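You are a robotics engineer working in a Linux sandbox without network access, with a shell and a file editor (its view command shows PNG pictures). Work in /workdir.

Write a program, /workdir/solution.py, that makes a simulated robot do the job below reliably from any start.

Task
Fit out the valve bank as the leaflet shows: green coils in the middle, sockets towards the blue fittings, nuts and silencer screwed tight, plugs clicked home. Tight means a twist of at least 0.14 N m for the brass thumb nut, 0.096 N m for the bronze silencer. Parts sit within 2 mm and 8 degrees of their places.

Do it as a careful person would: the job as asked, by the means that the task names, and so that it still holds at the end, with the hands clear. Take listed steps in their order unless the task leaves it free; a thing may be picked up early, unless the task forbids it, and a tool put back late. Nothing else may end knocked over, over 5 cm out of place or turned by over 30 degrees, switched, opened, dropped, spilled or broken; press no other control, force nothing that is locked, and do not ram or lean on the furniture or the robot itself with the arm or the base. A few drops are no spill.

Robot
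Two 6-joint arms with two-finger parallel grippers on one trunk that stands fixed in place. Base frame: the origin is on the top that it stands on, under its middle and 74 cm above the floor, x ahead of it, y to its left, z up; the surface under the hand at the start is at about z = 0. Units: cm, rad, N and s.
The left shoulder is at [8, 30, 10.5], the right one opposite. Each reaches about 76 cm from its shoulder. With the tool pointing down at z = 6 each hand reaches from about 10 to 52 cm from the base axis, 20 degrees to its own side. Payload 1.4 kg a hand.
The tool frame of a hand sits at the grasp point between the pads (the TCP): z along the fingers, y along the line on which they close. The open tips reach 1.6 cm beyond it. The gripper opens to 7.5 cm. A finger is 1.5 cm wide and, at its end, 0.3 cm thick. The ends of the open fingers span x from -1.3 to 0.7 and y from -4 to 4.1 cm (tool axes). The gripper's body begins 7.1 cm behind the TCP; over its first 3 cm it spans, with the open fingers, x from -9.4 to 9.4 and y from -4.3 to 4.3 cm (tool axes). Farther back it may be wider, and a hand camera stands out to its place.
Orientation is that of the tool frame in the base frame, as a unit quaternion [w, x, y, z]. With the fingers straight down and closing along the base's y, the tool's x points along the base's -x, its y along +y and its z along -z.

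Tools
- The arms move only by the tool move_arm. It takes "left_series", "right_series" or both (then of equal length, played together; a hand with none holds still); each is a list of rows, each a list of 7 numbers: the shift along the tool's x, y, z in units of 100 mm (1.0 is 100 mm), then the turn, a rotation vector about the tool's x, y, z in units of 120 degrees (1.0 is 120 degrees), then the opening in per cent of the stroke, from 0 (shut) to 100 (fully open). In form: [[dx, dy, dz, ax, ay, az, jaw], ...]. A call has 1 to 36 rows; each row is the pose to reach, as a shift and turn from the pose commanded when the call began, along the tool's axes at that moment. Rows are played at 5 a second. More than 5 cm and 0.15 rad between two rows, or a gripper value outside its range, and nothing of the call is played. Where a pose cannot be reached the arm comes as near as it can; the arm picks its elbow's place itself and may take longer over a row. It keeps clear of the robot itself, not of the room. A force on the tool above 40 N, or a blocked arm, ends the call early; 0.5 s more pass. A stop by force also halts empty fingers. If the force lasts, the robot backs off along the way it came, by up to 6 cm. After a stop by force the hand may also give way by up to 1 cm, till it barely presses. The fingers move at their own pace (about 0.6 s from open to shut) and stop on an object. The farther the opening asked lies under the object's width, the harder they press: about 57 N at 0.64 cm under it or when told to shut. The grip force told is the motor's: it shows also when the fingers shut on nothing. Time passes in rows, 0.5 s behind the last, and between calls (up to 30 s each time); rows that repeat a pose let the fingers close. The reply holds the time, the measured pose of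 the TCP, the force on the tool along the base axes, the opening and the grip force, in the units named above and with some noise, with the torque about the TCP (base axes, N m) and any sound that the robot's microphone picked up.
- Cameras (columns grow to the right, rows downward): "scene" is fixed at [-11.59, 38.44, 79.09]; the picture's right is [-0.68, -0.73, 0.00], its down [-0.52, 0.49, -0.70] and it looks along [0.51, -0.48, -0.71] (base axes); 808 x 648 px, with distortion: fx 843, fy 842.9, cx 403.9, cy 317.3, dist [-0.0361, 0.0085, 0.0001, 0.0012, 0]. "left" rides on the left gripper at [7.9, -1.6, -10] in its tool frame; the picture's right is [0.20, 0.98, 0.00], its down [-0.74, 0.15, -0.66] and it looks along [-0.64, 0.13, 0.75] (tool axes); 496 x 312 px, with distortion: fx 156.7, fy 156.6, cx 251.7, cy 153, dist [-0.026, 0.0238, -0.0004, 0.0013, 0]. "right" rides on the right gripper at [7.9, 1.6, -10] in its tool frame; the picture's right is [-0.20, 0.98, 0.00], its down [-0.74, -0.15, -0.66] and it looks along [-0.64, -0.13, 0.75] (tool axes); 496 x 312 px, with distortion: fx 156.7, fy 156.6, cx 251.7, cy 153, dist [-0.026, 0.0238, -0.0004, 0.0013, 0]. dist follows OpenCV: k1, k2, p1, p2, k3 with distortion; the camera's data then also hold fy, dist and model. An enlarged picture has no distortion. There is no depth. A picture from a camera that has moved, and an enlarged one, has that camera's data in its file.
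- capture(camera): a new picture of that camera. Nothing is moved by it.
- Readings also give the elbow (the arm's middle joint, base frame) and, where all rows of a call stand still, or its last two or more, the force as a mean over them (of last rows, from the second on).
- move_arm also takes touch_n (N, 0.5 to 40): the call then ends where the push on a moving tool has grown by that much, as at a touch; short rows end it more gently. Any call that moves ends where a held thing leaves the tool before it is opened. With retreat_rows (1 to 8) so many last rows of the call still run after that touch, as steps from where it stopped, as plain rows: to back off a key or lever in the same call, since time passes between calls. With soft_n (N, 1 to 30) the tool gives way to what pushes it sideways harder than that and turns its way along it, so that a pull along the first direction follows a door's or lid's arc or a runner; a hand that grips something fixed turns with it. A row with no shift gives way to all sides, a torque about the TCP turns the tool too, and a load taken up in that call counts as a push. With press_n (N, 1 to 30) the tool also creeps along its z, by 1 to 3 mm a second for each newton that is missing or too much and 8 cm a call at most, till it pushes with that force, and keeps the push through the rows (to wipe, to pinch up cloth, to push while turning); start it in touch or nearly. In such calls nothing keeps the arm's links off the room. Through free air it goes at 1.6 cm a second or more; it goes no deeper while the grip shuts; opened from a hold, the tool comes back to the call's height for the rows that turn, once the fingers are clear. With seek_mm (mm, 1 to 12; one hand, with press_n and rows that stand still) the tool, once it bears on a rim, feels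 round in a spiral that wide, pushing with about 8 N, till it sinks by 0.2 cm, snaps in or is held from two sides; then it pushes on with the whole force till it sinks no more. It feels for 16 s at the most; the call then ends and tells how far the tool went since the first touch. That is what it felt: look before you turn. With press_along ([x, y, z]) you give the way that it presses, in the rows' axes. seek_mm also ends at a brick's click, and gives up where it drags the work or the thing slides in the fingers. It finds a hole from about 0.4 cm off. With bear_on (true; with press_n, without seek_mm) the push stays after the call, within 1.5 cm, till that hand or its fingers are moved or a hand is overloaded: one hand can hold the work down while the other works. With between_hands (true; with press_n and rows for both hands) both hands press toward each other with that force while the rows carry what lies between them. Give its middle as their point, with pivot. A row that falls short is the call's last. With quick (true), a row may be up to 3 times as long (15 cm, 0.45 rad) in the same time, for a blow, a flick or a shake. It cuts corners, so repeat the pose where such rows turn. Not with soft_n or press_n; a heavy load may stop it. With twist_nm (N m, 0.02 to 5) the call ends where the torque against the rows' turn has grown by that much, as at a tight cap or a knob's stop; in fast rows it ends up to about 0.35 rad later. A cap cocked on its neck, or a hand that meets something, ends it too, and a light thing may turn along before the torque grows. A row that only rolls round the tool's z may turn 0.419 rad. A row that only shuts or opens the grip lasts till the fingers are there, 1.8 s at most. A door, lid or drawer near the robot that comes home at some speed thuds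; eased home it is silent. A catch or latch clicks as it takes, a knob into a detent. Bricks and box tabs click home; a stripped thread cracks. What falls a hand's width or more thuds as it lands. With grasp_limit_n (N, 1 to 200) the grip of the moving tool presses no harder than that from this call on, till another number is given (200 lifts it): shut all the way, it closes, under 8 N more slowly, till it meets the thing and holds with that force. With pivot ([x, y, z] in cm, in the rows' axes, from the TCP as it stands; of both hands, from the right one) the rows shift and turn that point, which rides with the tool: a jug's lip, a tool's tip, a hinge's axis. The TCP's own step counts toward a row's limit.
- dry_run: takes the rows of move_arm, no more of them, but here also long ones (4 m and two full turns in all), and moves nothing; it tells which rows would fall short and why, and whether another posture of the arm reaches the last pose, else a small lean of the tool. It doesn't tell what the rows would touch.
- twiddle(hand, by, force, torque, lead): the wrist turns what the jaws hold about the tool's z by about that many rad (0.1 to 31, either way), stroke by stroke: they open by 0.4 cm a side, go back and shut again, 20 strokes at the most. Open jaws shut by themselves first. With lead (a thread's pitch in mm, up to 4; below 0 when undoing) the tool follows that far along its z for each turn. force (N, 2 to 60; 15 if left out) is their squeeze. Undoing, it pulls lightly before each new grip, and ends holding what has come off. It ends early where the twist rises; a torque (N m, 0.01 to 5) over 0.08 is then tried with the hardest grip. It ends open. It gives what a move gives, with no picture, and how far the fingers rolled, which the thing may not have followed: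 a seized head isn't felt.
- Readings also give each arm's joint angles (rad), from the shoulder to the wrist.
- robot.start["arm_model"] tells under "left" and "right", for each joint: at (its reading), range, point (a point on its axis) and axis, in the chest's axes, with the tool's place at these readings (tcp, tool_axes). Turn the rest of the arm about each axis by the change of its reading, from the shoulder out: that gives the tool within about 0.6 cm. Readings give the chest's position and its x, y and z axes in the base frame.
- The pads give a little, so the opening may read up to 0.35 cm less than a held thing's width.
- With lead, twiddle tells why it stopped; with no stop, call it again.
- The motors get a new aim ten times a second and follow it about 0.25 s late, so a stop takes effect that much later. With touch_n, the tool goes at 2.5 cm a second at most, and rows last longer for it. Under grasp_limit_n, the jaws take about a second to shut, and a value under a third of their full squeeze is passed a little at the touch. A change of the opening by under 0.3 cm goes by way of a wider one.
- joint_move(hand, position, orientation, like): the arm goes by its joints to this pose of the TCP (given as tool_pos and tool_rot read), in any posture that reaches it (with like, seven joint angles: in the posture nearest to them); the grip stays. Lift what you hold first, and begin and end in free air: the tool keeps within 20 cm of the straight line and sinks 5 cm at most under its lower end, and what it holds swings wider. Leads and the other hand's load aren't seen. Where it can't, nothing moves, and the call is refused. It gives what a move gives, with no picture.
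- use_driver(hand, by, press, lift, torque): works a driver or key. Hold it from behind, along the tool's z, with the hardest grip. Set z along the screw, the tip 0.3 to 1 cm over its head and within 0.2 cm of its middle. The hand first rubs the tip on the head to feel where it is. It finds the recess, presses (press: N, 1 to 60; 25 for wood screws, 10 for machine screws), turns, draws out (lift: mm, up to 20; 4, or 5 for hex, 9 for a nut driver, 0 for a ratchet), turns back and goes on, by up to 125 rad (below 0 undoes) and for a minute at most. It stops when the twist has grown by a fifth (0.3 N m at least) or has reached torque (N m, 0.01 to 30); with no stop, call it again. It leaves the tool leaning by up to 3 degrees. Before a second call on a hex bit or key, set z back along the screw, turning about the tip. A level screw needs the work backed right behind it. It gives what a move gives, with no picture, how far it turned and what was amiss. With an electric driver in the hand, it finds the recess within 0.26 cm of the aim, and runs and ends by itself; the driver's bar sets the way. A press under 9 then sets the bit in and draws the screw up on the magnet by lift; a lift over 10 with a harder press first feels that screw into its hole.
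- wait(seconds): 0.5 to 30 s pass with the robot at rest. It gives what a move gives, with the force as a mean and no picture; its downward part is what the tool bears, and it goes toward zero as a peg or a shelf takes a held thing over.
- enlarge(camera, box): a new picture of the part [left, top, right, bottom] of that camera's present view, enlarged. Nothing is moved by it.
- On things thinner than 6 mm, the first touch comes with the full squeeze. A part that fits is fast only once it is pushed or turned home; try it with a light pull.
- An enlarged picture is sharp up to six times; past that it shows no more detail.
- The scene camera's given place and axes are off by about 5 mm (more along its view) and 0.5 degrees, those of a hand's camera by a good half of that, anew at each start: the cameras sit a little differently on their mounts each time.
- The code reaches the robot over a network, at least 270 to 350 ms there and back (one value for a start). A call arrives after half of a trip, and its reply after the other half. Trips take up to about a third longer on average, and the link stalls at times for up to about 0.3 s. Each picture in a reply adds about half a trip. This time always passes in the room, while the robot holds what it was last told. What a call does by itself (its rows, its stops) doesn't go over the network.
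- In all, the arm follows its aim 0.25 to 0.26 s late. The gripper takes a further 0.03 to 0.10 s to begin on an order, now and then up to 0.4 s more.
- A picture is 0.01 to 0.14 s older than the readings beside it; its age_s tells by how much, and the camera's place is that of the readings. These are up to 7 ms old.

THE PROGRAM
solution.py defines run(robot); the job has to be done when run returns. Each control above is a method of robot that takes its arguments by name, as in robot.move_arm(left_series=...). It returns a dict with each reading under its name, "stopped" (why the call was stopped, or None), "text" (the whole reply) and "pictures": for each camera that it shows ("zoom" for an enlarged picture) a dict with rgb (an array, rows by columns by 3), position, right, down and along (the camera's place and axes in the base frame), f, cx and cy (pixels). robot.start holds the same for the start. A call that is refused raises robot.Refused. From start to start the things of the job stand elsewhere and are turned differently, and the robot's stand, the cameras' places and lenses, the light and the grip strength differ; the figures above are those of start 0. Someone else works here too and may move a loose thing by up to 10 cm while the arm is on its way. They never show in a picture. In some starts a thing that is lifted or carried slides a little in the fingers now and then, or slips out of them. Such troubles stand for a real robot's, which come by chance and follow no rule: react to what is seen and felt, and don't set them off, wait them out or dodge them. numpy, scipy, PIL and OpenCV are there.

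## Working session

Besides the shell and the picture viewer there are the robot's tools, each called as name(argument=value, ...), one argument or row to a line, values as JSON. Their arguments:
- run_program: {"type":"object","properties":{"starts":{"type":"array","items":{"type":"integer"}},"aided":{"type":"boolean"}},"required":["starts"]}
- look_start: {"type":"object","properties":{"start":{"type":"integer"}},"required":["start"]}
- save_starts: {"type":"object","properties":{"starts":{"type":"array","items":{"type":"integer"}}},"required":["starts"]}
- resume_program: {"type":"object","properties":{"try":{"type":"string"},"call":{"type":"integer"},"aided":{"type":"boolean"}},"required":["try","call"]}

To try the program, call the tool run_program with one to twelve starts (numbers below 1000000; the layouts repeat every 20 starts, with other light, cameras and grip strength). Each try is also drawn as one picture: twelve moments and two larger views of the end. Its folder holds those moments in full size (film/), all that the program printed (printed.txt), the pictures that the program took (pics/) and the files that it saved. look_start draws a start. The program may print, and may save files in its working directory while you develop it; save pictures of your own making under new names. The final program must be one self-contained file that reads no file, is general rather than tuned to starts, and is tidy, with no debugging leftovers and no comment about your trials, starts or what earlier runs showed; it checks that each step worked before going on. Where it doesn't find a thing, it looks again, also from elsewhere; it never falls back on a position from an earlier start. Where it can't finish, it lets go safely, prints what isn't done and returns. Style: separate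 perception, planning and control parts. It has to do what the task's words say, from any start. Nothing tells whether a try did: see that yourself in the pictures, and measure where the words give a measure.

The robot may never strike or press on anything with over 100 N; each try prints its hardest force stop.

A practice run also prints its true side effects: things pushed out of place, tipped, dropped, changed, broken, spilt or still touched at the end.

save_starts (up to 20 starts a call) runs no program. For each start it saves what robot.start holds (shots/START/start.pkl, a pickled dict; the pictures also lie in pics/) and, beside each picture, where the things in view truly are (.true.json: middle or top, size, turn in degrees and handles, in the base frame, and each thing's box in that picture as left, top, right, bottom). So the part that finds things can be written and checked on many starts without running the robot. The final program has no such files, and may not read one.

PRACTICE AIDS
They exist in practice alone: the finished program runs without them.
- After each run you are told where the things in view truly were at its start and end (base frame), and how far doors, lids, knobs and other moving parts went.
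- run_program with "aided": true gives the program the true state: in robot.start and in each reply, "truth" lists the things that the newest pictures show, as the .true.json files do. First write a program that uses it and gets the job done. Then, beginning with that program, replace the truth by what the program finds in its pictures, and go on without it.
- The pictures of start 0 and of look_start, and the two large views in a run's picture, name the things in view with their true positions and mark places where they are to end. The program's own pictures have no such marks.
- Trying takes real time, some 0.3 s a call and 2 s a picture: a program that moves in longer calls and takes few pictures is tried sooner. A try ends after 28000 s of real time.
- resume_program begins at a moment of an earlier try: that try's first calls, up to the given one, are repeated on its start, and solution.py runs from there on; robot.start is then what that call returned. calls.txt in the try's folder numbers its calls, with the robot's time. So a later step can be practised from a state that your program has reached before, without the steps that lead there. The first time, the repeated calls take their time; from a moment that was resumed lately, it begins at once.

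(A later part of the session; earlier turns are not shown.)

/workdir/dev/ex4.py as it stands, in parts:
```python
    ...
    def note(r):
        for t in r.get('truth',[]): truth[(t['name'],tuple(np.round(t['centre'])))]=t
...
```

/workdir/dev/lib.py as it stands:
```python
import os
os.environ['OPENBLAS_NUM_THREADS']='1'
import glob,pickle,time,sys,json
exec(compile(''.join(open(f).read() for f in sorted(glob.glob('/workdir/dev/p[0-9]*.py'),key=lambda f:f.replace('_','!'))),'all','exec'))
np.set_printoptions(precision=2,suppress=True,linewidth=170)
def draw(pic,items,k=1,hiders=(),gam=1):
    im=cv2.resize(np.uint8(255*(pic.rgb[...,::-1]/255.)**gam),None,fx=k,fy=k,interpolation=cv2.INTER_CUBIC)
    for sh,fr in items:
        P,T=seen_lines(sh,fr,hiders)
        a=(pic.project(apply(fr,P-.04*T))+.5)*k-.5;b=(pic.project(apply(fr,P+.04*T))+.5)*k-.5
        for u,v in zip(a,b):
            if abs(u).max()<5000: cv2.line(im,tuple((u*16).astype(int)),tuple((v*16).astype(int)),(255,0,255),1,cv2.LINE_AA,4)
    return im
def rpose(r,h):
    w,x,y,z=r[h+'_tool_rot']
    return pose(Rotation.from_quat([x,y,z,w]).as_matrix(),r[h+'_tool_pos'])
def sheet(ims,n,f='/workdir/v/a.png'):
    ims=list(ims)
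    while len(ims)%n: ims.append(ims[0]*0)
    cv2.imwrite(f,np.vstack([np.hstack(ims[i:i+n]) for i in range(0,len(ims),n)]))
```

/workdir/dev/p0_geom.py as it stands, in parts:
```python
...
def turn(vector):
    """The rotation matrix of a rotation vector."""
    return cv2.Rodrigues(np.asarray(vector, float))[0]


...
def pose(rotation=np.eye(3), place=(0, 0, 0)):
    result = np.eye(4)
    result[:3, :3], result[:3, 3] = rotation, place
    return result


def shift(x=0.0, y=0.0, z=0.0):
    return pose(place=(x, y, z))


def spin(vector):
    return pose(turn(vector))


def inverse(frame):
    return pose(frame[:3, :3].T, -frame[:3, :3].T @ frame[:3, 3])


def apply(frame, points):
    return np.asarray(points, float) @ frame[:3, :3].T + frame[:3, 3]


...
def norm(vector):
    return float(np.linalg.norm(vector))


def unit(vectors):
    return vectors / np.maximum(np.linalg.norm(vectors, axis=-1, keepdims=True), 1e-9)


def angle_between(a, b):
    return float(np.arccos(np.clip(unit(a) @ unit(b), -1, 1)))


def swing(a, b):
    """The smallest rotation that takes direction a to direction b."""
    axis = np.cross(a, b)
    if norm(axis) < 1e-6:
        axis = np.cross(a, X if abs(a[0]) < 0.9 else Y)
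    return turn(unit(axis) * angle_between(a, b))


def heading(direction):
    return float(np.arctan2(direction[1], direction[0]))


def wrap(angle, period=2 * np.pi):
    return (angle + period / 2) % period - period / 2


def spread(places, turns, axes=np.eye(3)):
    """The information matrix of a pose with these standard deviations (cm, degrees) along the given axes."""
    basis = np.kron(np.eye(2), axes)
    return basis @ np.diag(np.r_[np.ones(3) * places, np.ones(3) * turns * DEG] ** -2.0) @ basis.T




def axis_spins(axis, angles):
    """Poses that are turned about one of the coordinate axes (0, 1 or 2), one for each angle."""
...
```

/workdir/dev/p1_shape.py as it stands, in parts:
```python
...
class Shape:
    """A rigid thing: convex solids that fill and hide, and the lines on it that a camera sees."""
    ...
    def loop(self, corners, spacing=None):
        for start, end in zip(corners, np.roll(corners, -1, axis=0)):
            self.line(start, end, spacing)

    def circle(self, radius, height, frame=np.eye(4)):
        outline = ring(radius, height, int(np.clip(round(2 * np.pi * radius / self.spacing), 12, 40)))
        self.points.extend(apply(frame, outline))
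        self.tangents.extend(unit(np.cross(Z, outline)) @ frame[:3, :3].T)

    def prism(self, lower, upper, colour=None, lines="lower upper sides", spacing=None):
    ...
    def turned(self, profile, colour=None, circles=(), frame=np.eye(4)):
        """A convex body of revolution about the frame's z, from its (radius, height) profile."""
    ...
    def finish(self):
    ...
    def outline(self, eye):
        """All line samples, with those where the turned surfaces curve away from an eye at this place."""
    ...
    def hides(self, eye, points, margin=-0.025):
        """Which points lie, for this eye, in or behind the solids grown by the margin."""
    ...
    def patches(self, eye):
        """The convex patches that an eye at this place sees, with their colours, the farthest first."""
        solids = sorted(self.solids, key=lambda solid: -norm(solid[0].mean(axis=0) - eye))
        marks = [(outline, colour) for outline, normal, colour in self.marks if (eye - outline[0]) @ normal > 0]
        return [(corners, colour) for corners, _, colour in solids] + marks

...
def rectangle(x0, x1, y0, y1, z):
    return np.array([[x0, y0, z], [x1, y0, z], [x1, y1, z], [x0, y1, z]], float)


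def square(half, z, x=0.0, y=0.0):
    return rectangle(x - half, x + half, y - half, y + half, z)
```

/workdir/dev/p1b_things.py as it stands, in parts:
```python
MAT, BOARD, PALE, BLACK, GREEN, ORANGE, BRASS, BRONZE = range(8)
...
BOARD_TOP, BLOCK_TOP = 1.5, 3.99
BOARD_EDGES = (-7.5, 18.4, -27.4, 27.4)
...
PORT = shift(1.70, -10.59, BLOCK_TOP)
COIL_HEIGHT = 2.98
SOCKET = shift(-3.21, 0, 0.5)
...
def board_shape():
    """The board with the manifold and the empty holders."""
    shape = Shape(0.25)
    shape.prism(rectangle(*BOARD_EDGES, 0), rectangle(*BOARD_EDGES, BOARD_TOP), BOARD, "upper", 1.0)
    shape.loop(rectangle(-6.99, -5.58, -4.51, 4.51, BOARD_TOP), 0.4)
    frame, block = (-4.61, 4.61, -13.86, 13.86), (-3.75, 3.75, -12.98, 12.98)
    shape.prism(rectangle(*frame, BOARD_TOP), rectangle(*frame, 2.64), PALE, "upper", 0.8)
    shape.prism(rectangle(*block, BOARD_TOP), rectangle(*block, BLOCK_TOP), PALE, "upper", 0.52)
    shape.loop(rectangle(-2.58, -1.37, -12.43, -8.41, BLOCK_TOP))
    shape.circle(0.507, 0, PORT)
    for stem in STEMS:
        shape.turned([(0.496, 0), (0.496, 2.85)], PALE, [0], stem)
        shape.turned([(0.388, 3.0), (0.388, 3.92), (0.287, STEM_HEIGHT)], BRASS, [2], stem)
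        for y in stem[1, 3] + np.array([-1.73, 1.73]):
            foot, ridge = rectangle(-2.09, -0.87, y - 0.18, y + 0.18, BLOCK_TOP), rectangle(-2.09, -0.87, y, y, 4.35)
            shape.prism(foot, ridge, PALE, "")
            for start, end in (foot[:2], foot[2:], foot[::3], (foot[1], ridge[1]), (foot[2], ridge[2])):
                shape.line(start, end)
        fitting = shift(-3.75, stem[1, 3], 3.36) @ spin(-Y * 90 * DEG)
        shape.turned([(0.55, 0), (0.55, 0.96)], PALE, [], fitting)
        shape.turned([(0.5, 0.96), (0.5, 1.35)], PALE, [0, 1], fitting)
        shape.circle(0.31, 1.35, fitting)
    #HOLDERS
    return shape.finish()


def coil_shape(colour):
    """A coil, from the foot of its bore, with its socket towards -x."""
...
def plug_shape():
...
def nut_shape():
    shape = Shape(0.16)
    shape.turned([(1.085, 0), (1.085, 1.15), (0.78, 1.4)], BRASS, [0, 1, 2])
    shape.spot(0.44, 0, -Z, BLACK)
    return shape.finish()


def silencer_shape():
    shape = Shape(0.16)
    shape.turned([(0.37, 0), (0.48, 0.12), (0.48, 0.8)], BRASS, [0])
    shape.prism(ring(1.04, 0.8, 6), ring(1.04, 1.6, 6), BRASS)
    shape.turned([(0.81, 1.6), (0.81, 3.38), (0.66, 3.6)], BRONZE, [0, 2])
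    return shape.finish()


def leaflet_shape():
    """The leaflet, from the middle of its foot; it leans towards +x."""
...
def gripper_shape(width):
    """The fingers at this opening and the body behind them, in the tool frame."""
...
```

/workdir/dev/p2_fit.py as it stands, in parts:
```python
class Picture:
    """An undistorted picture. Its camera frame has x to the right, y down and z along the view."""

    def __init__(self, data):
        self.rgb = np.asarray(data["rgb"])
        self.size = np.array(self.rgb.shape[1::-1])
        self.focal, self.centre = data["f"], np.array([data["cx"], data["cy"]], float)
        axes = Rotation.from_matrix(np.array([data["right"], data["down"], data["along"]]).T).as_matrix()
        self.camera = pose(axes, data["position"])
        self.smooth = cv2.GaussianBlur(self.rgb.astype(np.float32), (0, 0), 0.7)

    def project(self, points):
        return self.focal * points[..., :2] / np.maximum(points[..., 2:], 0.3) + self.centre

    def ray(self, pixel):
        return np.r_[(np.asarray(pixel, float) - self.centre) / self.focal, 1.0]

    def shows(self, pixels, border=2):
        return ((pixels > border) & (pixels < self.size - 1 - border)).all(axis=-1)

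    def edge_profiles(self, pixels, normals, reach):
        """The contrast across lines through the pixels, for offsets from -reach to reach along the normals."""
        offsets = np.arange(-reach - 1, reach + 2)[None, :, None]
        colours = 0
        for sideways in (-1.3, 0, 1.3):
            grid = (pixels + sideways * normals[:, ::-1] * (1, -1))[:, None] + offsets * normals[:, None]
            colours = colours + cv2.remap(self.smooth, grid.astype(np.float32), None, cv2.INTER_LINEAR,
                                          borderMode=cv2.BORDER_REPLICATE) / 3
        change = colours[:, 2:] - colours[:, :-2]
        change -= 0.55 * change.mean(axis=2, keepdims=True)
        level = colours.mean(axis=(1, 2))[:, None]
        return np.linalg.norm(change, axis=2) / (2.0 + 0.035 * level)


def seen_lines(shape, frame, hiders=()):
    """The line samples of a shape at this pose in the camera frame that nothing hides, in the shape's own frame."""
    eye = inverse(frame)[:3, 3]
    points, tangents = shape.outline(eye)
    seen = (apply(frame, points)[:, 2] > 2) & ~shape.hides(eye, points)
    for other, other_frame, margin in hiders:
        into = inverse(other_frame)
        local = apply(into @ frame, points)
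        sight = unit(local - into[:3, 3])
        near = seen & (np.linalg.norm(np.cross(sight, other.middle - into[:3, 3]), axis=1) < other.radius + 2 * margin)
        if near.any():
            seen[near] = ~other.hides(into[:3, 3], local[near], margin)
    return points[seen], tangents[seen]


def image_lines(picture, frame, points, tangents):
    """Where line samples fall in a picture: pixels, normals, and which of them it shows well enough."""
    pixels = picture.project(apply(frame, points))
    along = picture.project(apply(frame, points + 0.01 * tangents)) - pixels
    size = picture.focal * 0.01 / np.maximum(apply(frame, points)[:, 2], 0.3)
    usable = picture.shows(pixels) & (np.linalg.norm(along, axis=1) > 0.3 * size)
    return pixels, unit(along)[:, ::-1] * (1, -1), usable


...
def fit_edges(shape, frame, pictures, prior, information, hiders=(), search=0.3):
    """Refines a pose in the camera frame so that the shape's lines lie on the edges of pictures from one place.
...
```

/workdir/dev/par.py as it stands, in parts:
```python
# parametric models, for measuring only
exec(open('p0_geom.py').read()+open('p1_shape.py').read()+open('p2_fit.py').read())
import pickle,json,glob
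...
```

View /workdir/v/a.png

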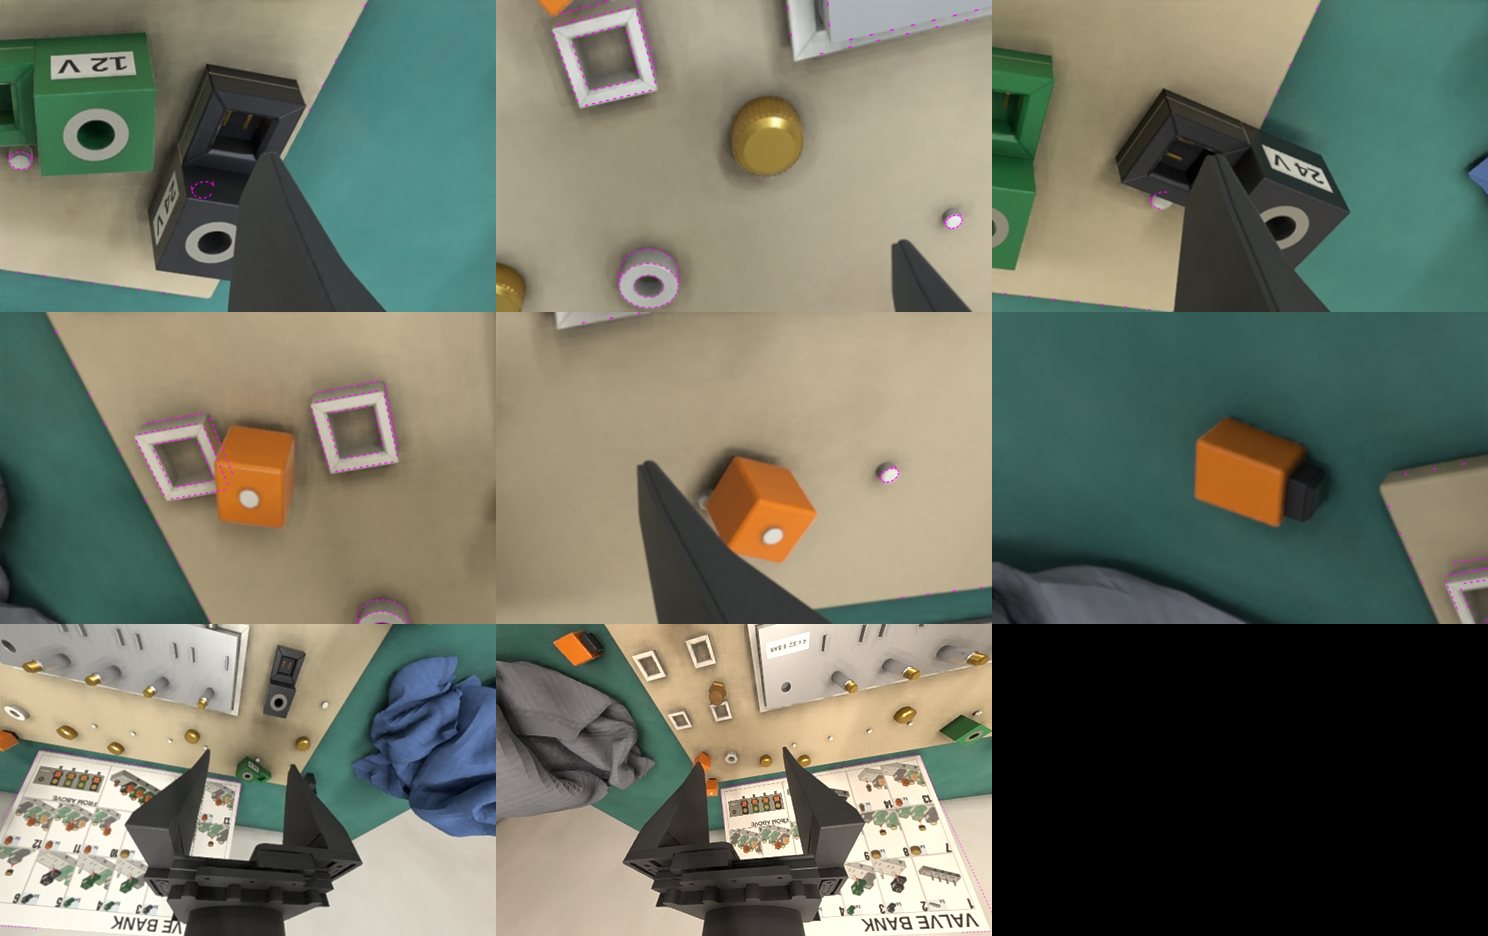

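```bash
cd /workdir/dev; python3 - <<'E'
s=open('p1b_things.py').read()
s=s.replace('''    #HOLDERS
''','''    for x, y in itertools.product((-3.0, 3.5), (-19.0, -25.0)):
        shape.prism(square(1.19, BOARD_TOP, x, y), square(1.19, 2.3, x, y), PALE, "upper", 0.4)
        shape.loop(square(0.79, 2.3, x, y), 0.4)
    shape.turned([(1.1, 0), (1.1, 0.8)], PALE, [1], RING)
    shape.circle(0.535, 0.8, RING)
    for x, y in itertools.product((1.0, 12.5), (18.5, 25.0)):
        shape.turned([(0.38, 0), (0.38, 0.4)], PALE, [1], shift(x, y, BOARD_TOP))
    for y in (-9.0, -3.0, 3.0, 9.0):
        shape.turned([(0.28, 0), (0.28, 0.4)], PALE, [1], shift(12.0, y, BOARD_TOP))
''').replace("COIL_HEIGHT = 2.98","RING = shift(12.03, -20.0, BOARD_TOP)\nCOIL_HEIGHT = 2.98")
open('p1b_things.py','w').write(s)
s=open('p2_fit.py').read()
s=s.replace('''    def edge_profiles(''','''    def paint(self, canvas, shape, frame, value=None):
        """Draws a shape at this pose in the camera frame, in its colours or all in one value."""
        for corners, colour in shape.patches(inverse(frame)[:3, 3]):
            pixels = self.project(cut_at_lens(apply(frame, corners)))
            if len(pixels) > 2:
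                hull = cv2.convexHull(np.round(pixels * 8).astype(np.int32))
                cv2.fillConvexPoly(canvas, hull, colour if value is None else value, shift=3)
        return canvas

    def edge_profiles(''')
s=s.replace('''def seen_lines(''','''def cut_at_lens(corners):
    """Points whose hull is the part of a convex solid that lies in front of the camera."""
    ahead = corners[:, 2] > 0.5
    if ahead.all():
        return corners
    front, back = corners[ahead][:, None], corners[~ahead][None]
    cuts = back + (front - back) * ((0.5 - back[..., 2:]) / (front[..., 2:] - back[..., 2:]))
    return np.vstack([corners[ahead], cuts.reshape(-1, 3)])


def seen_lines(''')
open('p2_fit.py','w').write(s)
E
cat > t4.py <<'E'
from lib import *
L=pickle.load(open('loc8.pkl','rb'));G=gripper_shape(7.5);B=board_shape();D={}
SH={'black valve coil':coil_shape(BLACK),'green valve coil':coil_shape(GREEN),'brass thumb nut':nut_shape(),'orange indicator plug':plug_shape(),'bronze silencer':silencer_shape()}
S=[];VIEWS=[]
for s,h,i,fr,M in L:
    if i in(0,3): continue
    if s not in D: D[s]=pickle.load(open(f'../runs/008_start{s}/log.pkl','rb'))
    o=D[s][4][i];c=D[s][2];W=Picture(o[2]);hid=[(G,inverse(M),.4)]
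    f=fit_edges(B,fr,[W],fr,spread(1,2),hid,.2);fr=f.frame;VIEWS.append((s,h,i,fr,M))
    parts=[]
    for t in D[s][3]:
        if t['name'] not in SH: continue
        sh=SH[t['name']];F=shift(t['centre'][0]-c[0]+5.5,t['centre'][1]-c[1],t['centre'][2])@spin(Z*(t['yaw']+90)*DEG)@shift(*-sh.middle)
        parts.append((sh,F,t['tilt']))
    parts.sort(key=lambda p:-norm((fr@p[1])[:3,3]))
    def labels(P):
        cv=np.full(P.rgb.shape[:2],99,np.uint8)
        for y0,y1,x0,x1 in((-28,28,-14,20.5),):
            m=Shape(1);m.prism(rectangle(x0,x1,y0,y1,-.1),rectangle(x0,x1,y0,y1,0),MAT);P.paint(cv,m.finish(),fr)
        b=Shape(1);b.solids=B.solids[:1];P.paint(cv,b.finish(),fr)
        b=Shape(1);b.solids=B.solids[1:];P.paint(cv,b.finish(),fr,PALE)
        for sh,F,tl in parts: P.paint(cv,sh,fr@F,98 if tl>5 else None)
        g=P.paint(np.zeros_like(cv),G,inverse(M),1);cv[cv2.dilate(g,np.ones((3,3)),iterations=int(P.focal/30))>0]=99
        return cv
    cv=labels(W);ref=np.median(W.smooth[cv==BOARD],0);mat=np.median(W.smooth[cv==MAT],0);pale=np.median(W.smooth[cv==PALE],0);gains=[]
    for z in o[3]:
        P=Picture(z);cv=labels(P);g=np.mgrid[4:312:8,4:496:8][::-1].transpose(1,2,0)
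        u=((g-P.centre)/P.focal*W.focal+W.centre).astype(np.float32)
        a=cv2.remap(W.smooth,u,None,cv2.INTER_LINEAR);b=P.smooth[4::8,4::8];gn=np.median((b+1)/(a+1),axis=(0,1));gains.append(gn)
        for k in range(8):
            m=cv2.erode(np.uint8(cv==k),np.ones((11,11)))>0
            px=P.smooth[m][::7 if k>2 else 150]
            if len(px): S.append((s,h,k,px,ref,mat,gn))
    print(s,h,i,'board',ref,'mat/b',mat/ref,'pale/b',pale/ref,'gain',np.min(gains,0) if gains else 0,np.max(gains,0) if gains else 0)
pickle.dump(S,open('col.pkl','wb'));pickle.dump(VIEWS,open('views8.pkl','wb'))
col={MAT:(160,160,0),BOARD:(120,180,210),PALE:(255,255,255),BLACK:(255,80,80),GREEN:(0,255,0),ORANGE:(0,100,255),BRASS:(0,255,255),BRONZE:(255,0,255)}
a=np.zeros((700,700,3),np.uint8);b=a.copy()
for k in range(8):
  for s,h,kk,px,ref,mat,gn in S:
    if kk!=k: continue
    l=np.log((px+4)/(ref+4));u=l[:,0]-l[:,1];v=l[:,2]-l[:,1];w=l.mean(1)
    a[np.clip(250-v*200,0,699).astype(int),np.clip(400+u*200,0,699).astype(int)]=col[k]
    b[np.clip(150-w*200,0,699).astype(int),np.clip(400+u*200,0,699).astype(int)]=col[k]
for im,y0 in((a,250),(b,150)):
    for t in range(-7,8): im[::4,np.clip(400+t*100,0,699)]=90;im[np.clip(y0+t*100,0,699),::4]=90
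sheet([a,b],2)
E
python3 t4.py
```

```text
0 left 1 board [214.85 204.81 180.28] mat/b [0.39 0.61 0.65] pale/b [0.91 0.98 1.14] gain [0.91 0.91 0.91] [0.99 0.99 0.99]
0 left 2 board [205.67 196.91 172.78] mat/b [0.46 0.84 0.92] pale/b [0.91 0.97 1.12] gain [0.84 0.85 0.84] [0.95 0.96 0.95]
0 right 4 board [185.71 176.71 153.84] mat/b [0.48 0.71 0.76] pale/b [0.96 1.04 1.21] gain [0.95 0.95 0.95] [1.02 1.02 1.02]
0 right 5 board [187.76 180.82 158.05] mat/b [0.42 0.76 0.84] pale/b [0.87 0.93 1.07] gain [0.93 0.93 0.93] [0.97 0.97 0.97]
2 left 1 board [184.93 169.24 136.31] mat/b [0.43 0.65 0.69] pale/b [0.92 0.99 1.18] gain [0.93 0.93 0.93] [1.18 1.17 1.18]
2 left 2 board [190.48 174.35 139.35] mat/b [0.43 0.79 0.89] pale/b [0.87 0.93 1.09] gain [0.96 0.96 0.96] [1. 1. 1.]
2 right 4 board [202.65 175.28 134.  ] mat/b [0.41 0.62 0.66] pale/b [0.96 1.04 1.23] gain [1. 1. 1.] [1.08 1.08 1.08]
2 right 5 board [204.37 177.72 136.02] mat/b [0.45 0.79 0.89] pale/b [0.88 0.93 1.09] gain [1. 1. 1.] [1.05 1.05 1.05]
4 left 1 board [188.64 174.57 143.4 ] mat/b [0.43 0.68 0.71] pale/b [0.9  0.96 1.13] gain [0.93 0.93 0.93] [1.02 1.03 1.03]
4 left 2 board [193.35 179.04 146.1 ] mat/b [0.41 0.76 0.84] pale/b [0.84 0.89 1.04] gain [0.9  0.91 0.91] [1.03 1.03 1.03]
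4 right 4 board [192.24 175.25 140.9 ] mat/b [0.49 0.75 0.81] pale/b [0.9  0.97 1.13] gain [0.86 0.86 0.85] [0.97 0.97 0.97]
4 right 5 board [148.81 136.81 109.52] mat/b [0.45 0.83 0.92] pale/b [0.86 0.92 1.06] gain [1.14 1.14 1.14] [1.14 1.14 1.14]
10 left 1 board [152.59 140.45 115.02] mat/b [0.41 0.61 0.66] pale/b [0.96 1.03 1.22] gain [1.05 1.06 1.06] [1.21 1.21 1.21]
10 left 2 board [156.64 144.3  116.84] mat/b [0.44 0.81 0.92] pale/b [0.89 0.95 1.13] gain [0.96 0.96 0.96] [1.09 1.09 1.1 ]
10 right 4 board [168.94 155.81 129.3 ] mat/b [0.42 0.62 0.67] pale/b [0.95 1.03 1.22] gain [0.9 0.9 0.9] [1.06 1.06 1.06]
10 right 5 board [157.31 145.9  120.  ] mat/b [0.44 0.81 0.92] pale/b [0.88 0.93 1.09] gain [0.94 0.95 0.95] [1.15 1.16 1.16]
13 left 1 board [173.84 162.07 133.11] mat/b [0.43 0.63 0.68] pale/b [0.94 1.01 1.19] gain [0.92 0.93 0.92] [0.95 0.96 0.95]
13 left 2 board [179.57 167.48 138.26] mat/b [0.42 0.77 0.85] pale/b [0.87 0.92 1.07] gain [1.   1.01 1.  ] [1.02 1.02 1.02]
13 right 4 board [180.13 162.93 130.17] mat/b [0.41 0.58 0.61] pale/b [0.94 1.02 1.2 ] gain [0.91 0.91 0.91] [1.05 1.05 1.05]
13 right 5 board [171.64 155.95 124.09] mat/b [0.45 0.82 0.92] pale/b [0.9  0.96 1.12] gain [0.96 0.96 0.96] [0.96 0.96 0.96]
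16 left 1 board [181.99 162.91 127.14] mat/b [0.43 0.68 0.72] pale/b [0.92 0.99 1.17] gain [0.96 0.96 0.96] [1.04 1.04 1.04]
16 left 2 board [177.   159.16 123.95] mat/b [0.42 0.77 0.84] pale/b [0.85 0.91 1.07] gain [0.98 0.99 0.98] [1.08 1.08 1.08]
16 right 4 board [181.39 160.46 125.29] mat/b [0.44 0.72 0.76] pale/b [0.96 1.04 1.23] gain [0.99 0.99 0.99] [1.08 1.09 1.09]
16 right 5 board [169.05 150.61 116.84] mat/b [0.46 0.82 0.91] pale/b [0.83 0.88 1.03] gain [0.98 0.98 0.98] [1.03 1.03 1.03]
17 left 1 board [152.45 135.38 102.3 ] mat/b [0.44 0.72 0.77] pale/b [0.97 1.04 1.25] gain [1.01 1.01 1.01] [1.11 1.1  1.11]
17 left 2 board [166.64 147.17 109.92] mat/b [0.42 0.77 0.87] pale/b [0.85 0.9  1.07] gain [1. 1. 1.] [1.05 1.05 1.05]
17 right 4 board [180.18 153.13 114.35] mat/b [0.44 0.71 0.76] pale/b [0.97 1.05 1.26] gain [1.07 1.07 1.07] [1.24 1.24 1.25]
17 right 5 board [195.71 167.49 125.62] mat/b [0.47 0.83 0.93] pale/b [0.86 0.91 1.07] gain [0.95 0.95 0.95] [1. 1. 1.]
19 left 1 board [192.46 181.3  148.81] mat/b [0.44 0.68 0.72] pale/b [0.91 0.98 1.15] gain [0.93 0.93 0.93] [1.05 1.05 1.05]
19 left 2 board [196.14 185.01 151.98] mat/b [0.4  0.74 0.81] pale/b [0.84 0.89 1.04] gain [0.92 0.93 0.92] [1.03 1.03 1.03]
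19 right 4 board [198.72 184.06 151.37] mat/b [0.44 0.7  0.74] pale/b [0.95 1.03 1.2 ] gain [1.01 1.01 1.01] [1.04 1.04 1.04]
19 right 5 board [183.22 170.8  140.19] mat/b [0.46 0.84 0.93] pale/b [0.86 0.91 1.06] gain [0.96 0.96 0.96] [1.06 1.06 1.06]
```

View /workdir/v/a.png

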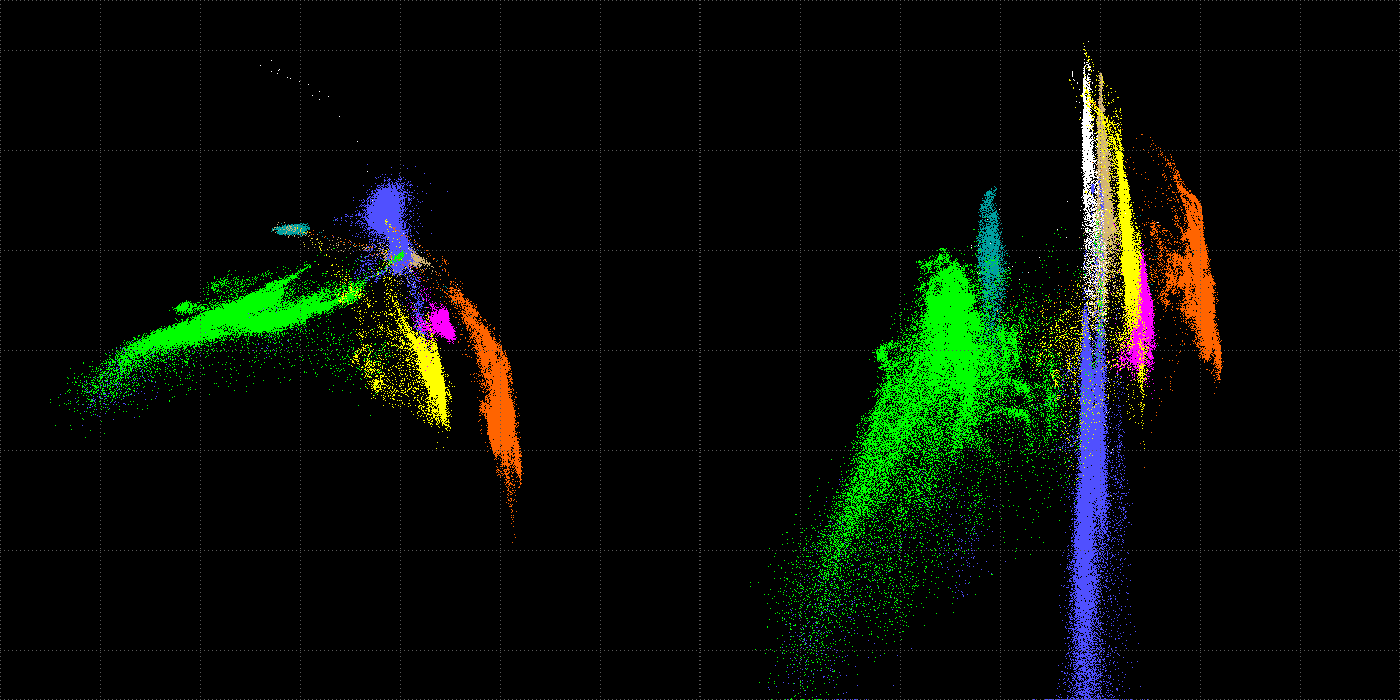

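```bash
cd /workdir/dev; python3 - <<'E'
s=open('p2_fit.py').read()
a=s.index('class Picture');b=s.index('    def project(')
s=s[:a]+'''class Picture:
    """An undistorted picture. Its camera frame has x to the right, y down and z along the view."""

    def __init__(self, rgb, focal, centre):
        self.rgb, self.focal, self.centre = np.asarray(rgb), focal, np.array(centre, float)
        self.size = np.array(self.rgb.shape[1::-1])
        self.smooth = cv2.GaussianBlur(self.rgb.astype(np.float32), (0, 0), 0.7)

    def window(self, place, half, count=64):
        """A small square picture of what lies within `half` cm round a place in the camera frame."""
        middle = self.project(place)
        scale = count * place[2] ** 2 / (2 * half * self.focal * norm(place))
        corner = (count - 1) / 2 - scale * middle
        blurred = cv2.GaussianBlur(self.rgb, (0, 0), max(0.3 / scale, 0.3))
        rgb = cv2.warpAffine(blurred, np.c_[np.eye(2) * scale, corner], (count, count), borderMode=cv2.BORDER_REPLICATE)
        return Picture(rgb, self.focal * scale, self.centre * scale + corner)

'''+s[b:]
s=s.replace('''    def ray(self, pixel):
        return np.r_[(np.asarray(pixel, float) - self.centre) / self.focal, 1.0]
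''','''    def rays(self, pixels):
        return np.concatenate([(pixels - self.centre) / self.focal, np.ones_like(pixels[..., :1])], axis=-1)

    def canvas(self, value=0):
        return np.full(self.rgb.shape[:2], value, np.uint8)
''')
a=s.index('def seen_lines');b=s.index('def image_lines')
s=s[:a]+'''def hidden(points, hiders):
    """Which points in the camera frame lie behind one of the hiders, each a shape, its pose and a margin."""
    result = np.zeros(len(points), bool)
    for shape, frame, margin in hiders:
        near = np.linalg.norm(np.cross(unit(points), apply(frame, shape.middle)), axis=1) < shape.radius + 2 * margin
        if near.any():
            into = inverse(frame)
            result[near] |= shape.hides(into[:3, 3], apply(into, points[near]), margin)
    return result


def seen_lines(shape, frame, hiders=()):
    """The line samples of a shape at this pose in the camera frame that nothing hides, in the shape's own frame."""
    eye = inverse(frame)[:3, 3]
    points, tangents = shape.outline(eye)
    places = apply(frame, points)
    seen = (places[:, 2] > 2) & ~shape.hides(eye, points) & ~hidden(places, hiders)
    return points[seen], tangents[seen]


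'''+s[b:]
s=s.replace('def cut_at_lens','''def read_picture(reply):
    """The picture in a reply of enlarge, and its camera's pose as the robot tells it."""
    data = reply["pictures"]["zoom"]
    axes = Rotation.from_matrix(np.array([data["right"], data["down"], data["along"]]).T).as_matrix()
    return Picture(data["rgb"], data["f"], (data["cx"], data["cy"])), pose(axes, data["position"])


def cut_at_lens''')
open('p2_fit.py','w').write(s)
E
cat >> lib.py <<'E'
def RP(d): return read_picture({'pictures':{'zoom':d}})
E
cat >> p1b_things.py <<'E'


def ground(points):
    """The height of the table, the board or the manifold under these points."""
    x, y = points[..., 0], points[..., 1]
    on_board = (x > BOARD_EDGES[0]) & (x < BOARD_EDGES[1]) & (y > BOARD_EDGES[2]) & (y < BOARD_EDGES[3])
    return np.where((np.abs(x) < 3.75) & (np.abs(y) < 12.98), BLOCK_TOP, np.where(on_board, BOARD_TOP, 0.0))


class Kind:
    """A kind of part.

    `rests` are the directions in its own frame that can point up while it lies on a flat surface, the upright one
    first. It looks the same after 1 / `folds` of a turn about its z. Each of its `holds` is the line along which
    the jaws close, its width there, the point to grip, and how far the fingertips may reach past that point.
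    """

    def __init__(self, name, shape, colours, count, folds, rests, holds):
        self.name, self.shape, self.colours, self.count = name, shape, colours, count
        self.folds, self.rests, self.holds = folds, rests, holds
        self.copies = axis_spins(2, np.arange(folds) * 2 * np.pi / folds)

    def resting(self, step):
        """The rotations in which it can rest, `step` apart round the vertical."""
        for up in self.rests:
            period = 2 * np.pi / self.folds if abs(up[2]) > 0.5 else 2 * np.pi
            for yaw in np.arange(0, period - 1e-3, step):
                yield turn(Z * yaw) @ swing(up, Z)

    def lean(self, rotation):
        return min(angle_between(rotation[2], up) for up in (self.copies[:, :3, :3] @ np.transpose(self.rests))
                   .transpose(0, 2, 1).reshape(-1, 3)) if self.folds < 24 else min(
            abs(angle_between(rotation[2], Z) - angle_between(up, Z)) for up in self.rests)

    def set_down(self, rotation, place):
        """Its pose when it is lowered to the ground, so turned, with its middle over this place."""
        frame = pose(rotation, np.r_[place[:2], 0] - rotation @ self.shape.middle)
        points = apply(frame, self.shape.corners)
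        return shift(z=np.max(ground(points * 0.9 + 0.1 * np.r_[place[:2], 0]) - points[:, 2])) @ frame


COIL_HOLDS = [(Y, 2.96, (-0.2, 0, 1.9), (0.9,)), (X, 3.37, (0, 0, 2.6), (0.8, 0.45)), (Z, 2.98, (0.2, 0, 1.49), (0.9,))]
BLACK_COIL = Kind("black coil", coil_shape(BLACK), [BLACK], 2, 1, [Z, Y, -Y, -Z, -X], COIL_HOLDS)
GREEN_COIL = Kind("green coil", coil_shape(GREEN), [GREEN], 2, 1, [Z, Y, -Y, -Z, -X], COIL_HOLDS)
PLUG = Kind("plug", plug_shape(), [ORANGE], 4, 4, [Z, X, -Z], [(Y, 2.05, (0, 0, 2.4), (1.0, 0.65, 0.35))])
NUT = Kind("nut", nut_shape(), [BRASS], 4, 24, [Z, X, -Z], [(Y, 2.17, (0, 0, 0.75), (0.5, 0.3, 0.1))])
SILENCER = Kind("silencer", silencer_shape(), [BRASS, BRONZE], 1, 24, [Z, unit(Y - 0.07 * Z), -Z],
                [(Y, 1.62, (0, 0, 2.75), (0.85, 0.5, 0.15))])
KINDS = [BLACK_COIL, GREEN_COIL, PLUG, NUT, SILENCER]
BOARD_SHAPE, LEAFLET_SHAPE = board_shape(), leaflet_shape()
E
cat > p3_recognise.py <<'E'


# Each material's log red/green, log blue/green and log brightness, measured from the board's, with their spreads.
TINTS = [(MAT, (-0.55, 0.10, -0.50), (0.07, 0.045, 0.35)), (BOARD, (0.02, -0.02, -0.10), (0.045, 0.045, 0.30)),
         (PALE, (-0.07, 0.15, 0.00), (0.04, 0.05, 0.33)), (BLACK, (-0.06, 0.17, -1.60), (0.08, 0.12, 0.42)),
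         (GREEN, (-0.72, -0.29, -0.90), (0.17, 0.07, 0.35)), (GREEN, (-1.15, -0.46, -1.80), (0.28, 0.12, 0.50)),
         (ORANGE, (0.51, -0.78, -0.60), (0.06, 0.22, 0.30)), (ORANGE, (0.37, -0.36, -0.25), (0.06, 0.12, 0.25)),
         (BRASS, (0.15, -0.62, -0.55), (0.05, 0.15, 0.33)), (BRASS, (-0.08, -0.55, -0.90), (0.10, 0.12, 0.30)),
         (BRASS, (0.07, -0.36, -0.05), (0.04, 0.08, 0.20)), (BRONZE, (0.21, -0.36, -0.78), (0.04, 0.06, 0.27))]


def materials(rgb, white):
    """For each material the chance that a pixel shows it, given the board's colour in this camera."""
    red, green, blue = np.moveaxis(np.log((rgb + np.float32(4)) / np.float32(white + 4)), -1, 0)
    features = red - green, blue - green, (red + green + blue) / 3
    odds = np.zeros((8,) + red.shape, np.float32)
    for material, centres, spreads in TINTS:
        distance = sum(((feature - centre) / width) ** 2 for feature, centre, width in zip(features, centres, spreads))
        odds[material] += (1 + distance / 5) ** -4 * float(np.prod(spreads) ** -0.5)
    return odds / (odds.sum(axis=0) + 0.02)


class Part:
    """A part with its pose in the site frame; `score` tells how much of a picture that pose explains."""

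    def __init__(self, kind, frame, score=0.0, sure=False):
        self.kind, self.frame, self.score, self.sure = kind, frame, score, sure

    @property
    def middle(self):
        return apply(self.frame, self.kind.shape.middle)


class Closeup:
    """An enlarged picture of a place where a part seems to lie, and the search for that part's pose in it."""

    def __init__(self, picture, camera, white, place, half, hiders):
        self.picture, self.camera, self.into, self.hiders = picture, camera, inverse(camera), hiders
        self.place = place
        self.window = picture.window(apply(self.into, place), half)
        rays = self.window.rays(np.indices(self.window.size).T.reshape(-1, 2).astype(float))
        sinking = np.maximum(-rays @ camera[2, :3], 0.05)
        depths = np.minimum(apply(self.into, place)[2], (camera[2, 3] - ground(place) - 0.3) / sinking)
        self.clear = (picture.shows(picture.project(rays), 0) & ~hidden(rays * depths[:, None], hiders))
        self.clear = self.clear.reshape(self.window.size)
        chances = materials(self.window.rgb, white)
        chances[[BRASS, BRONZE]] += 0.5 * chances[[BRONZE, BRASS]]
        chances[PALE] += 0.5 * chances[BOARD]
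        self.gains = (2 * chances - 1) * self.clear
        self.pixel_area = (apply(self.into, place)[2] / self.window.focal) ** 2

    def render(self, kind, frame):
        return self.window.paint(self.window.canvas(255), kind.shape, self.into @ frame)

    def lay(self, kind, rotation, point):
        """The pose on the ground, so turned, in which the part's middle is in line with this point."""
        eye, place = self.camera[:3, 3], point
        for _ in range(2):
            height = apply(kind.set_down(rotation, place), kind.shape.middle)[2]
            place = eye + (point - eye) * (height - eye[2]) / (point[2] - eye[2])
        return pose(rotation, place - rotation @ kind.shape.middle)

    def slide(self, kind, rotation, point):
        """The part, so turned, at the place near this point where its colours match best."""
        frame = self.lay(kind, rotation, point)
        image, reach = self.render(kind, frame), 10
        scores = sum(cv2.matchTemplate(np.pad(self.gains[colour], reach), np.float32(image == colour), cv2.TM_CCORR)
                     for colour in np.unique(image)[:-1]) + np.zeros((2 * reach + 1,) * 2)
        middle = apply(self.into @ frame, kind.shape.middle)
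        offset = np.array(np.unravel_index(scores.argmax(), scores.shape))[::-1] - reach
        point = apply(self.camera, middle + np.r_[offset * middle[2] / self.window.focal, 0])
        return Part(kind, self.lay(kind, rotation, point), scores.max() * self.pixel_area)

    def tilt(self, part):
        """The part turned, in any direction, for as long as its colours match better."""
        for step in (20 * DEG, 20 * DEG, 10 * DEG, 10 * DEG):
            trials = [self.slide(part.kind, turn(axis * step) @ part.frame[:3, :3], part.middle)
                      for axis in (X, -X, Y, -Y, Z, -Z)]
            part = max([part] + trials, key=lambda trial: trial.score)
        return part

    def refine(self, part):
        """The part fitted to the picture's edges, and judged by these and by its colours."""
        kind, leaning = part.kind, part.kind.lean(part.frame[:3, :3]) > 5 * DEG
        belief = spread((0.6, 0.6, 0.4 if leaning else 0.1), (15, 15, 15) if leaning else (1.5, 1.5, 15), self.into[:3, :3])
        start = self.into @ part.frame
        fit = fit_edges(kind.shape, start, [self.picture], start, belief, self.hiders, 0.2)
        frame = self.camera @ fit.frame
        image = self.render(kind, frame)
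        body = image < 255
        gain = np.take_along_axis(self.gains, np.where(body, image, 0)[None], axis=0)[0][body].sum()
        shown = max((body & self.clear).sum(), 1)
        around = (cv2.dilate(np.uint8(body), np.ones((7, 7))) > 0) & ~body
        spill = np.mean(self.gains[kind.colours[0]][around] > 0) if around.any() else 1
        sure = gain / shown > 0.5 and fit.support > 0.4 and shown > 0.55 * body.sum() and spill < 0.45
        result = Part(kind, frame, gain * self.pixel_area * (1 + fit.support) * (0.93 if leaning else 1), sure)
        result.note = (gain / shown, fit.support, shown / max(body.sum(), 1), spill)
        return result

    def recognise(self, kinds, expected=None):
        """The part of one of these kinds that explains the picture best."""
        trials = sorted((self.slide(kind, rotation, self.place) for kind in kinds for rotation in kind.resting(15 * DEG)),
                        key=lambda trial: -trial.score)
        leads = []
        for trial in trials:
            if len(leads) < 4 and not any(alike(trial, lead) for lead in leads):
                leads.append(trial)
        leads += [tilted for tilted in map(self.tilt, leads[:3]) if tilted.score > 1.02 * leads[0].score]
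        leads += [expected] if expected else []
        twins = [Part(SILENCER, lead.frame @ spin(Z * angle * DEG)) for lead in leads if lead.kind is SILENCER
                 and abs(lead.frame[2, 2]) > 0.3 for angle in (15, 30, 45)]
        return max(map(self.refine, leads + twins), key=lambda part: part.score)


def alike(a, b):
    """Whether two parts are of one kind and turned much the same."""
    turns = (a.frame @ a.kind.copies)[:, :3, :3]
    return a.kind is b.kind and np.sum(turns * b.frame[:3, :3], axis=(1, 2)).max() > 1 + 2 * np.cos(25 * DEG)
E
cat > t5.py <<'E'
from lib import *
V=pickle.load(open('views8.pkl','rb'));G=gripper_shape(7.5);D={}
KN={'black valve coil':BLACK_COIL,'green valve coil':GREEN_COIL,'brass thumb nut':NUT,'orange indicator plug':PLUG,'bronze silencer':SILENCER}
ims=[];n=0;E=[];rng=np.random.default_rng(0);t0=time.time()
for s,h,i,fr,M in V:
    if s not in D: D[s]=pickle.load(open(f'../runs/008_start{s}/log.pkl','rb'))
    o=D[s][4][i];c=D[s][2];W=RP(o[2])[0];hid=[(G,inverse(M),.35),(BOARD_SHAPE,fr,-.15)];cam=inverse(fr)
    cv=W.paint(W.canvas(255),BOARD_SHAPE,fr);W.paint(cv,G,inverse(M));white=np.median(W.smooth[cv==BOARD],0);white*=165/white.mean()
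    T=[(t,np.array(t['centre'])-[c[0]-5.5,c[1],0]) for t in D[s][3] if t['name'] in KN]
    for z in o[3]:
        P=RP(z)[0];t,p=min(T,key=lambda t:norm(P.project(apply(fr,t[1]))-P.size/2));k=KN[t['name']]
        ks=[NUT,SILENCER] if k in(NUT,SILENCER) else [k]
        cu=Closeup(P,cam,white,p+rng.normal(0,.4,3)*[1,1,0],max(x.shape.radius for x in ks)+1,hid);r=cu.recognise(ks);n+=1
        tilt=angle_between(r.frame[:3,2],Z)/DEG;e=r.middle-p;dy=wrap(heading(r.frame[:3,0])-(t['yaw']+90)*DEG,2*np.pi/k.folds)/DEG if t['tilt']<5 and k.folds<9 else 0
        bad=r.kind is not k or abs(tilt-t['tilt'])>10 or norm(e)>.6 or abs(dy)>6
        if not bad: E.append(np.r_[e,dy,r.note])
        if (bad and r.note[2]>.55) or (not r.sure and r.note[2]>.55) or t['tilt']>5:
            print(len(ims),s,i,k.name,'->',r.kind.name,'BAD' if bad else '',r.sure,'tilt %d/%d'%(tilt,t['tilt']),e,'%.0f'%dy,np.array(r.note))
            im=draw(P,[(r.kind.shape,fr@r.frame)],1,hid,.7)[6:306,98:398];cv2.putText(im,str(len(ims)),(5,20),0,.7,(255,255,255),2);ims.append(cv2.resize(im,(250,250),interpolation=cv2.INTER_AREA))
E=np.array(E);print(n,len(E),(time.time()-t0)/n,E.mean(0),E.std(0),np.percentile(E,5,axis=0));sheet(ims[:30],6)
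E
python3 t5.py
```

```text
0 0 4 nut -> nut BAD False tilt 89/0 [-0.41 -0.34  0.39] 0 [0.73 0.38 1.   0.  ]
1 0 4 plug -> plug  True tilt 88/90 [-0.05  0.11 -0.02] 0 [0.51 0.73 1.   0.  ]
2 0 5 nut -> nut BAD False tilt 90/0 [0.05 0.06 0.38] 0 [0.75 0.3  1.   0.05]
3 2 1 black coil -> black coil BAD False tilt 89/90 [-1.47 -1.31  1.69] 0 [0. 0. 0. 0.]
4 2 5 plug -> plug  True tilt 88/90 [ 0.05 -0.03 -0.04] 0 [0.68 0.7  1.   0.  ]
5 4 1 nut -> nut BAD False tilt 0/90 [-2.81  0.    1.1 ] 0 [0. 0. 0. 0.]
6 4 4 plug -> plug  True tilt 90/90 [ 0.11  0.01 -0.12] 0 [0.75 0.71 0.67 0.  ]
7 4 5 nut -> nut BAD True tilt 89/0 [-0.08  0.47  0.38] 0 [0.69 0.43 1.   0.01]
8 10 1 nut -> nut BAD False tilt 87/0 [-0.34  0.24  0.39] 0 [0.82 0.33 1.   0.04]
9 10 4 plug -> plug BAD True tilt 135/74 [ 0.28 -0.89  0.64] 0 [0.82 0.51 1.   0.1 ]
10 10 5 plug -> plug  True tilt 88/90 [ 0.16 -0.03 -0.01] 0 [0.69 0.68 1.   0.  ]
11 13 4 plug -> plug BAD False tilt 67/90 [ 0.12 -0.3   0.53] 0 [0.82 0.29 0.42 0.1 ]
12 16 4 nut -> nut BAD True tilt 89/43 [-0.69 -0.02 -0.12] 0 [0.59 0.49 0.74 0.04]
13 17 4 nut -> nut BAD True tilt 91/0 [-0.44 -0.11  0.38] 0 [0.78 0.43 1.   0.02]
14 17 4 silencer -> silencer  True tilt 93/94 [0.03 0.06 0.04] 0 [0.62 0.76 1.   0.  ]
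15 17 5 plug -> plug  True tilt 90/90 [ 0.07 -0.02 -0.07] 0 [0.66 0.67 1.   0.  ]
16 17 5 plug -> plug  True tilt 88/90 [ 0.07  0.05 -0.02] 0 [0.61 0.71 1.   0.  ]
17 19 4 plug -> plug BAD True tilt 44/69 [ 0.09 -0.15  0.25] 0 [0.68 0.56 1.   0.04]
18 19 5 plug -> plug  True tilt 88/90 [ 0.07  0.03 -0.02] 0 [0.57 0.69 1.   0.  ]
104 83 0.28885047481610227 [0.06 0.04 0.01 0.06 0.72 0.71 0.93 0.01] [0.07 0.09 0.03 0.68 0.09 0.06 0.15 0.03] [-0.04 -0.03 -0.03 -1.09  0.55  0.62  0.63  0.  ]
```

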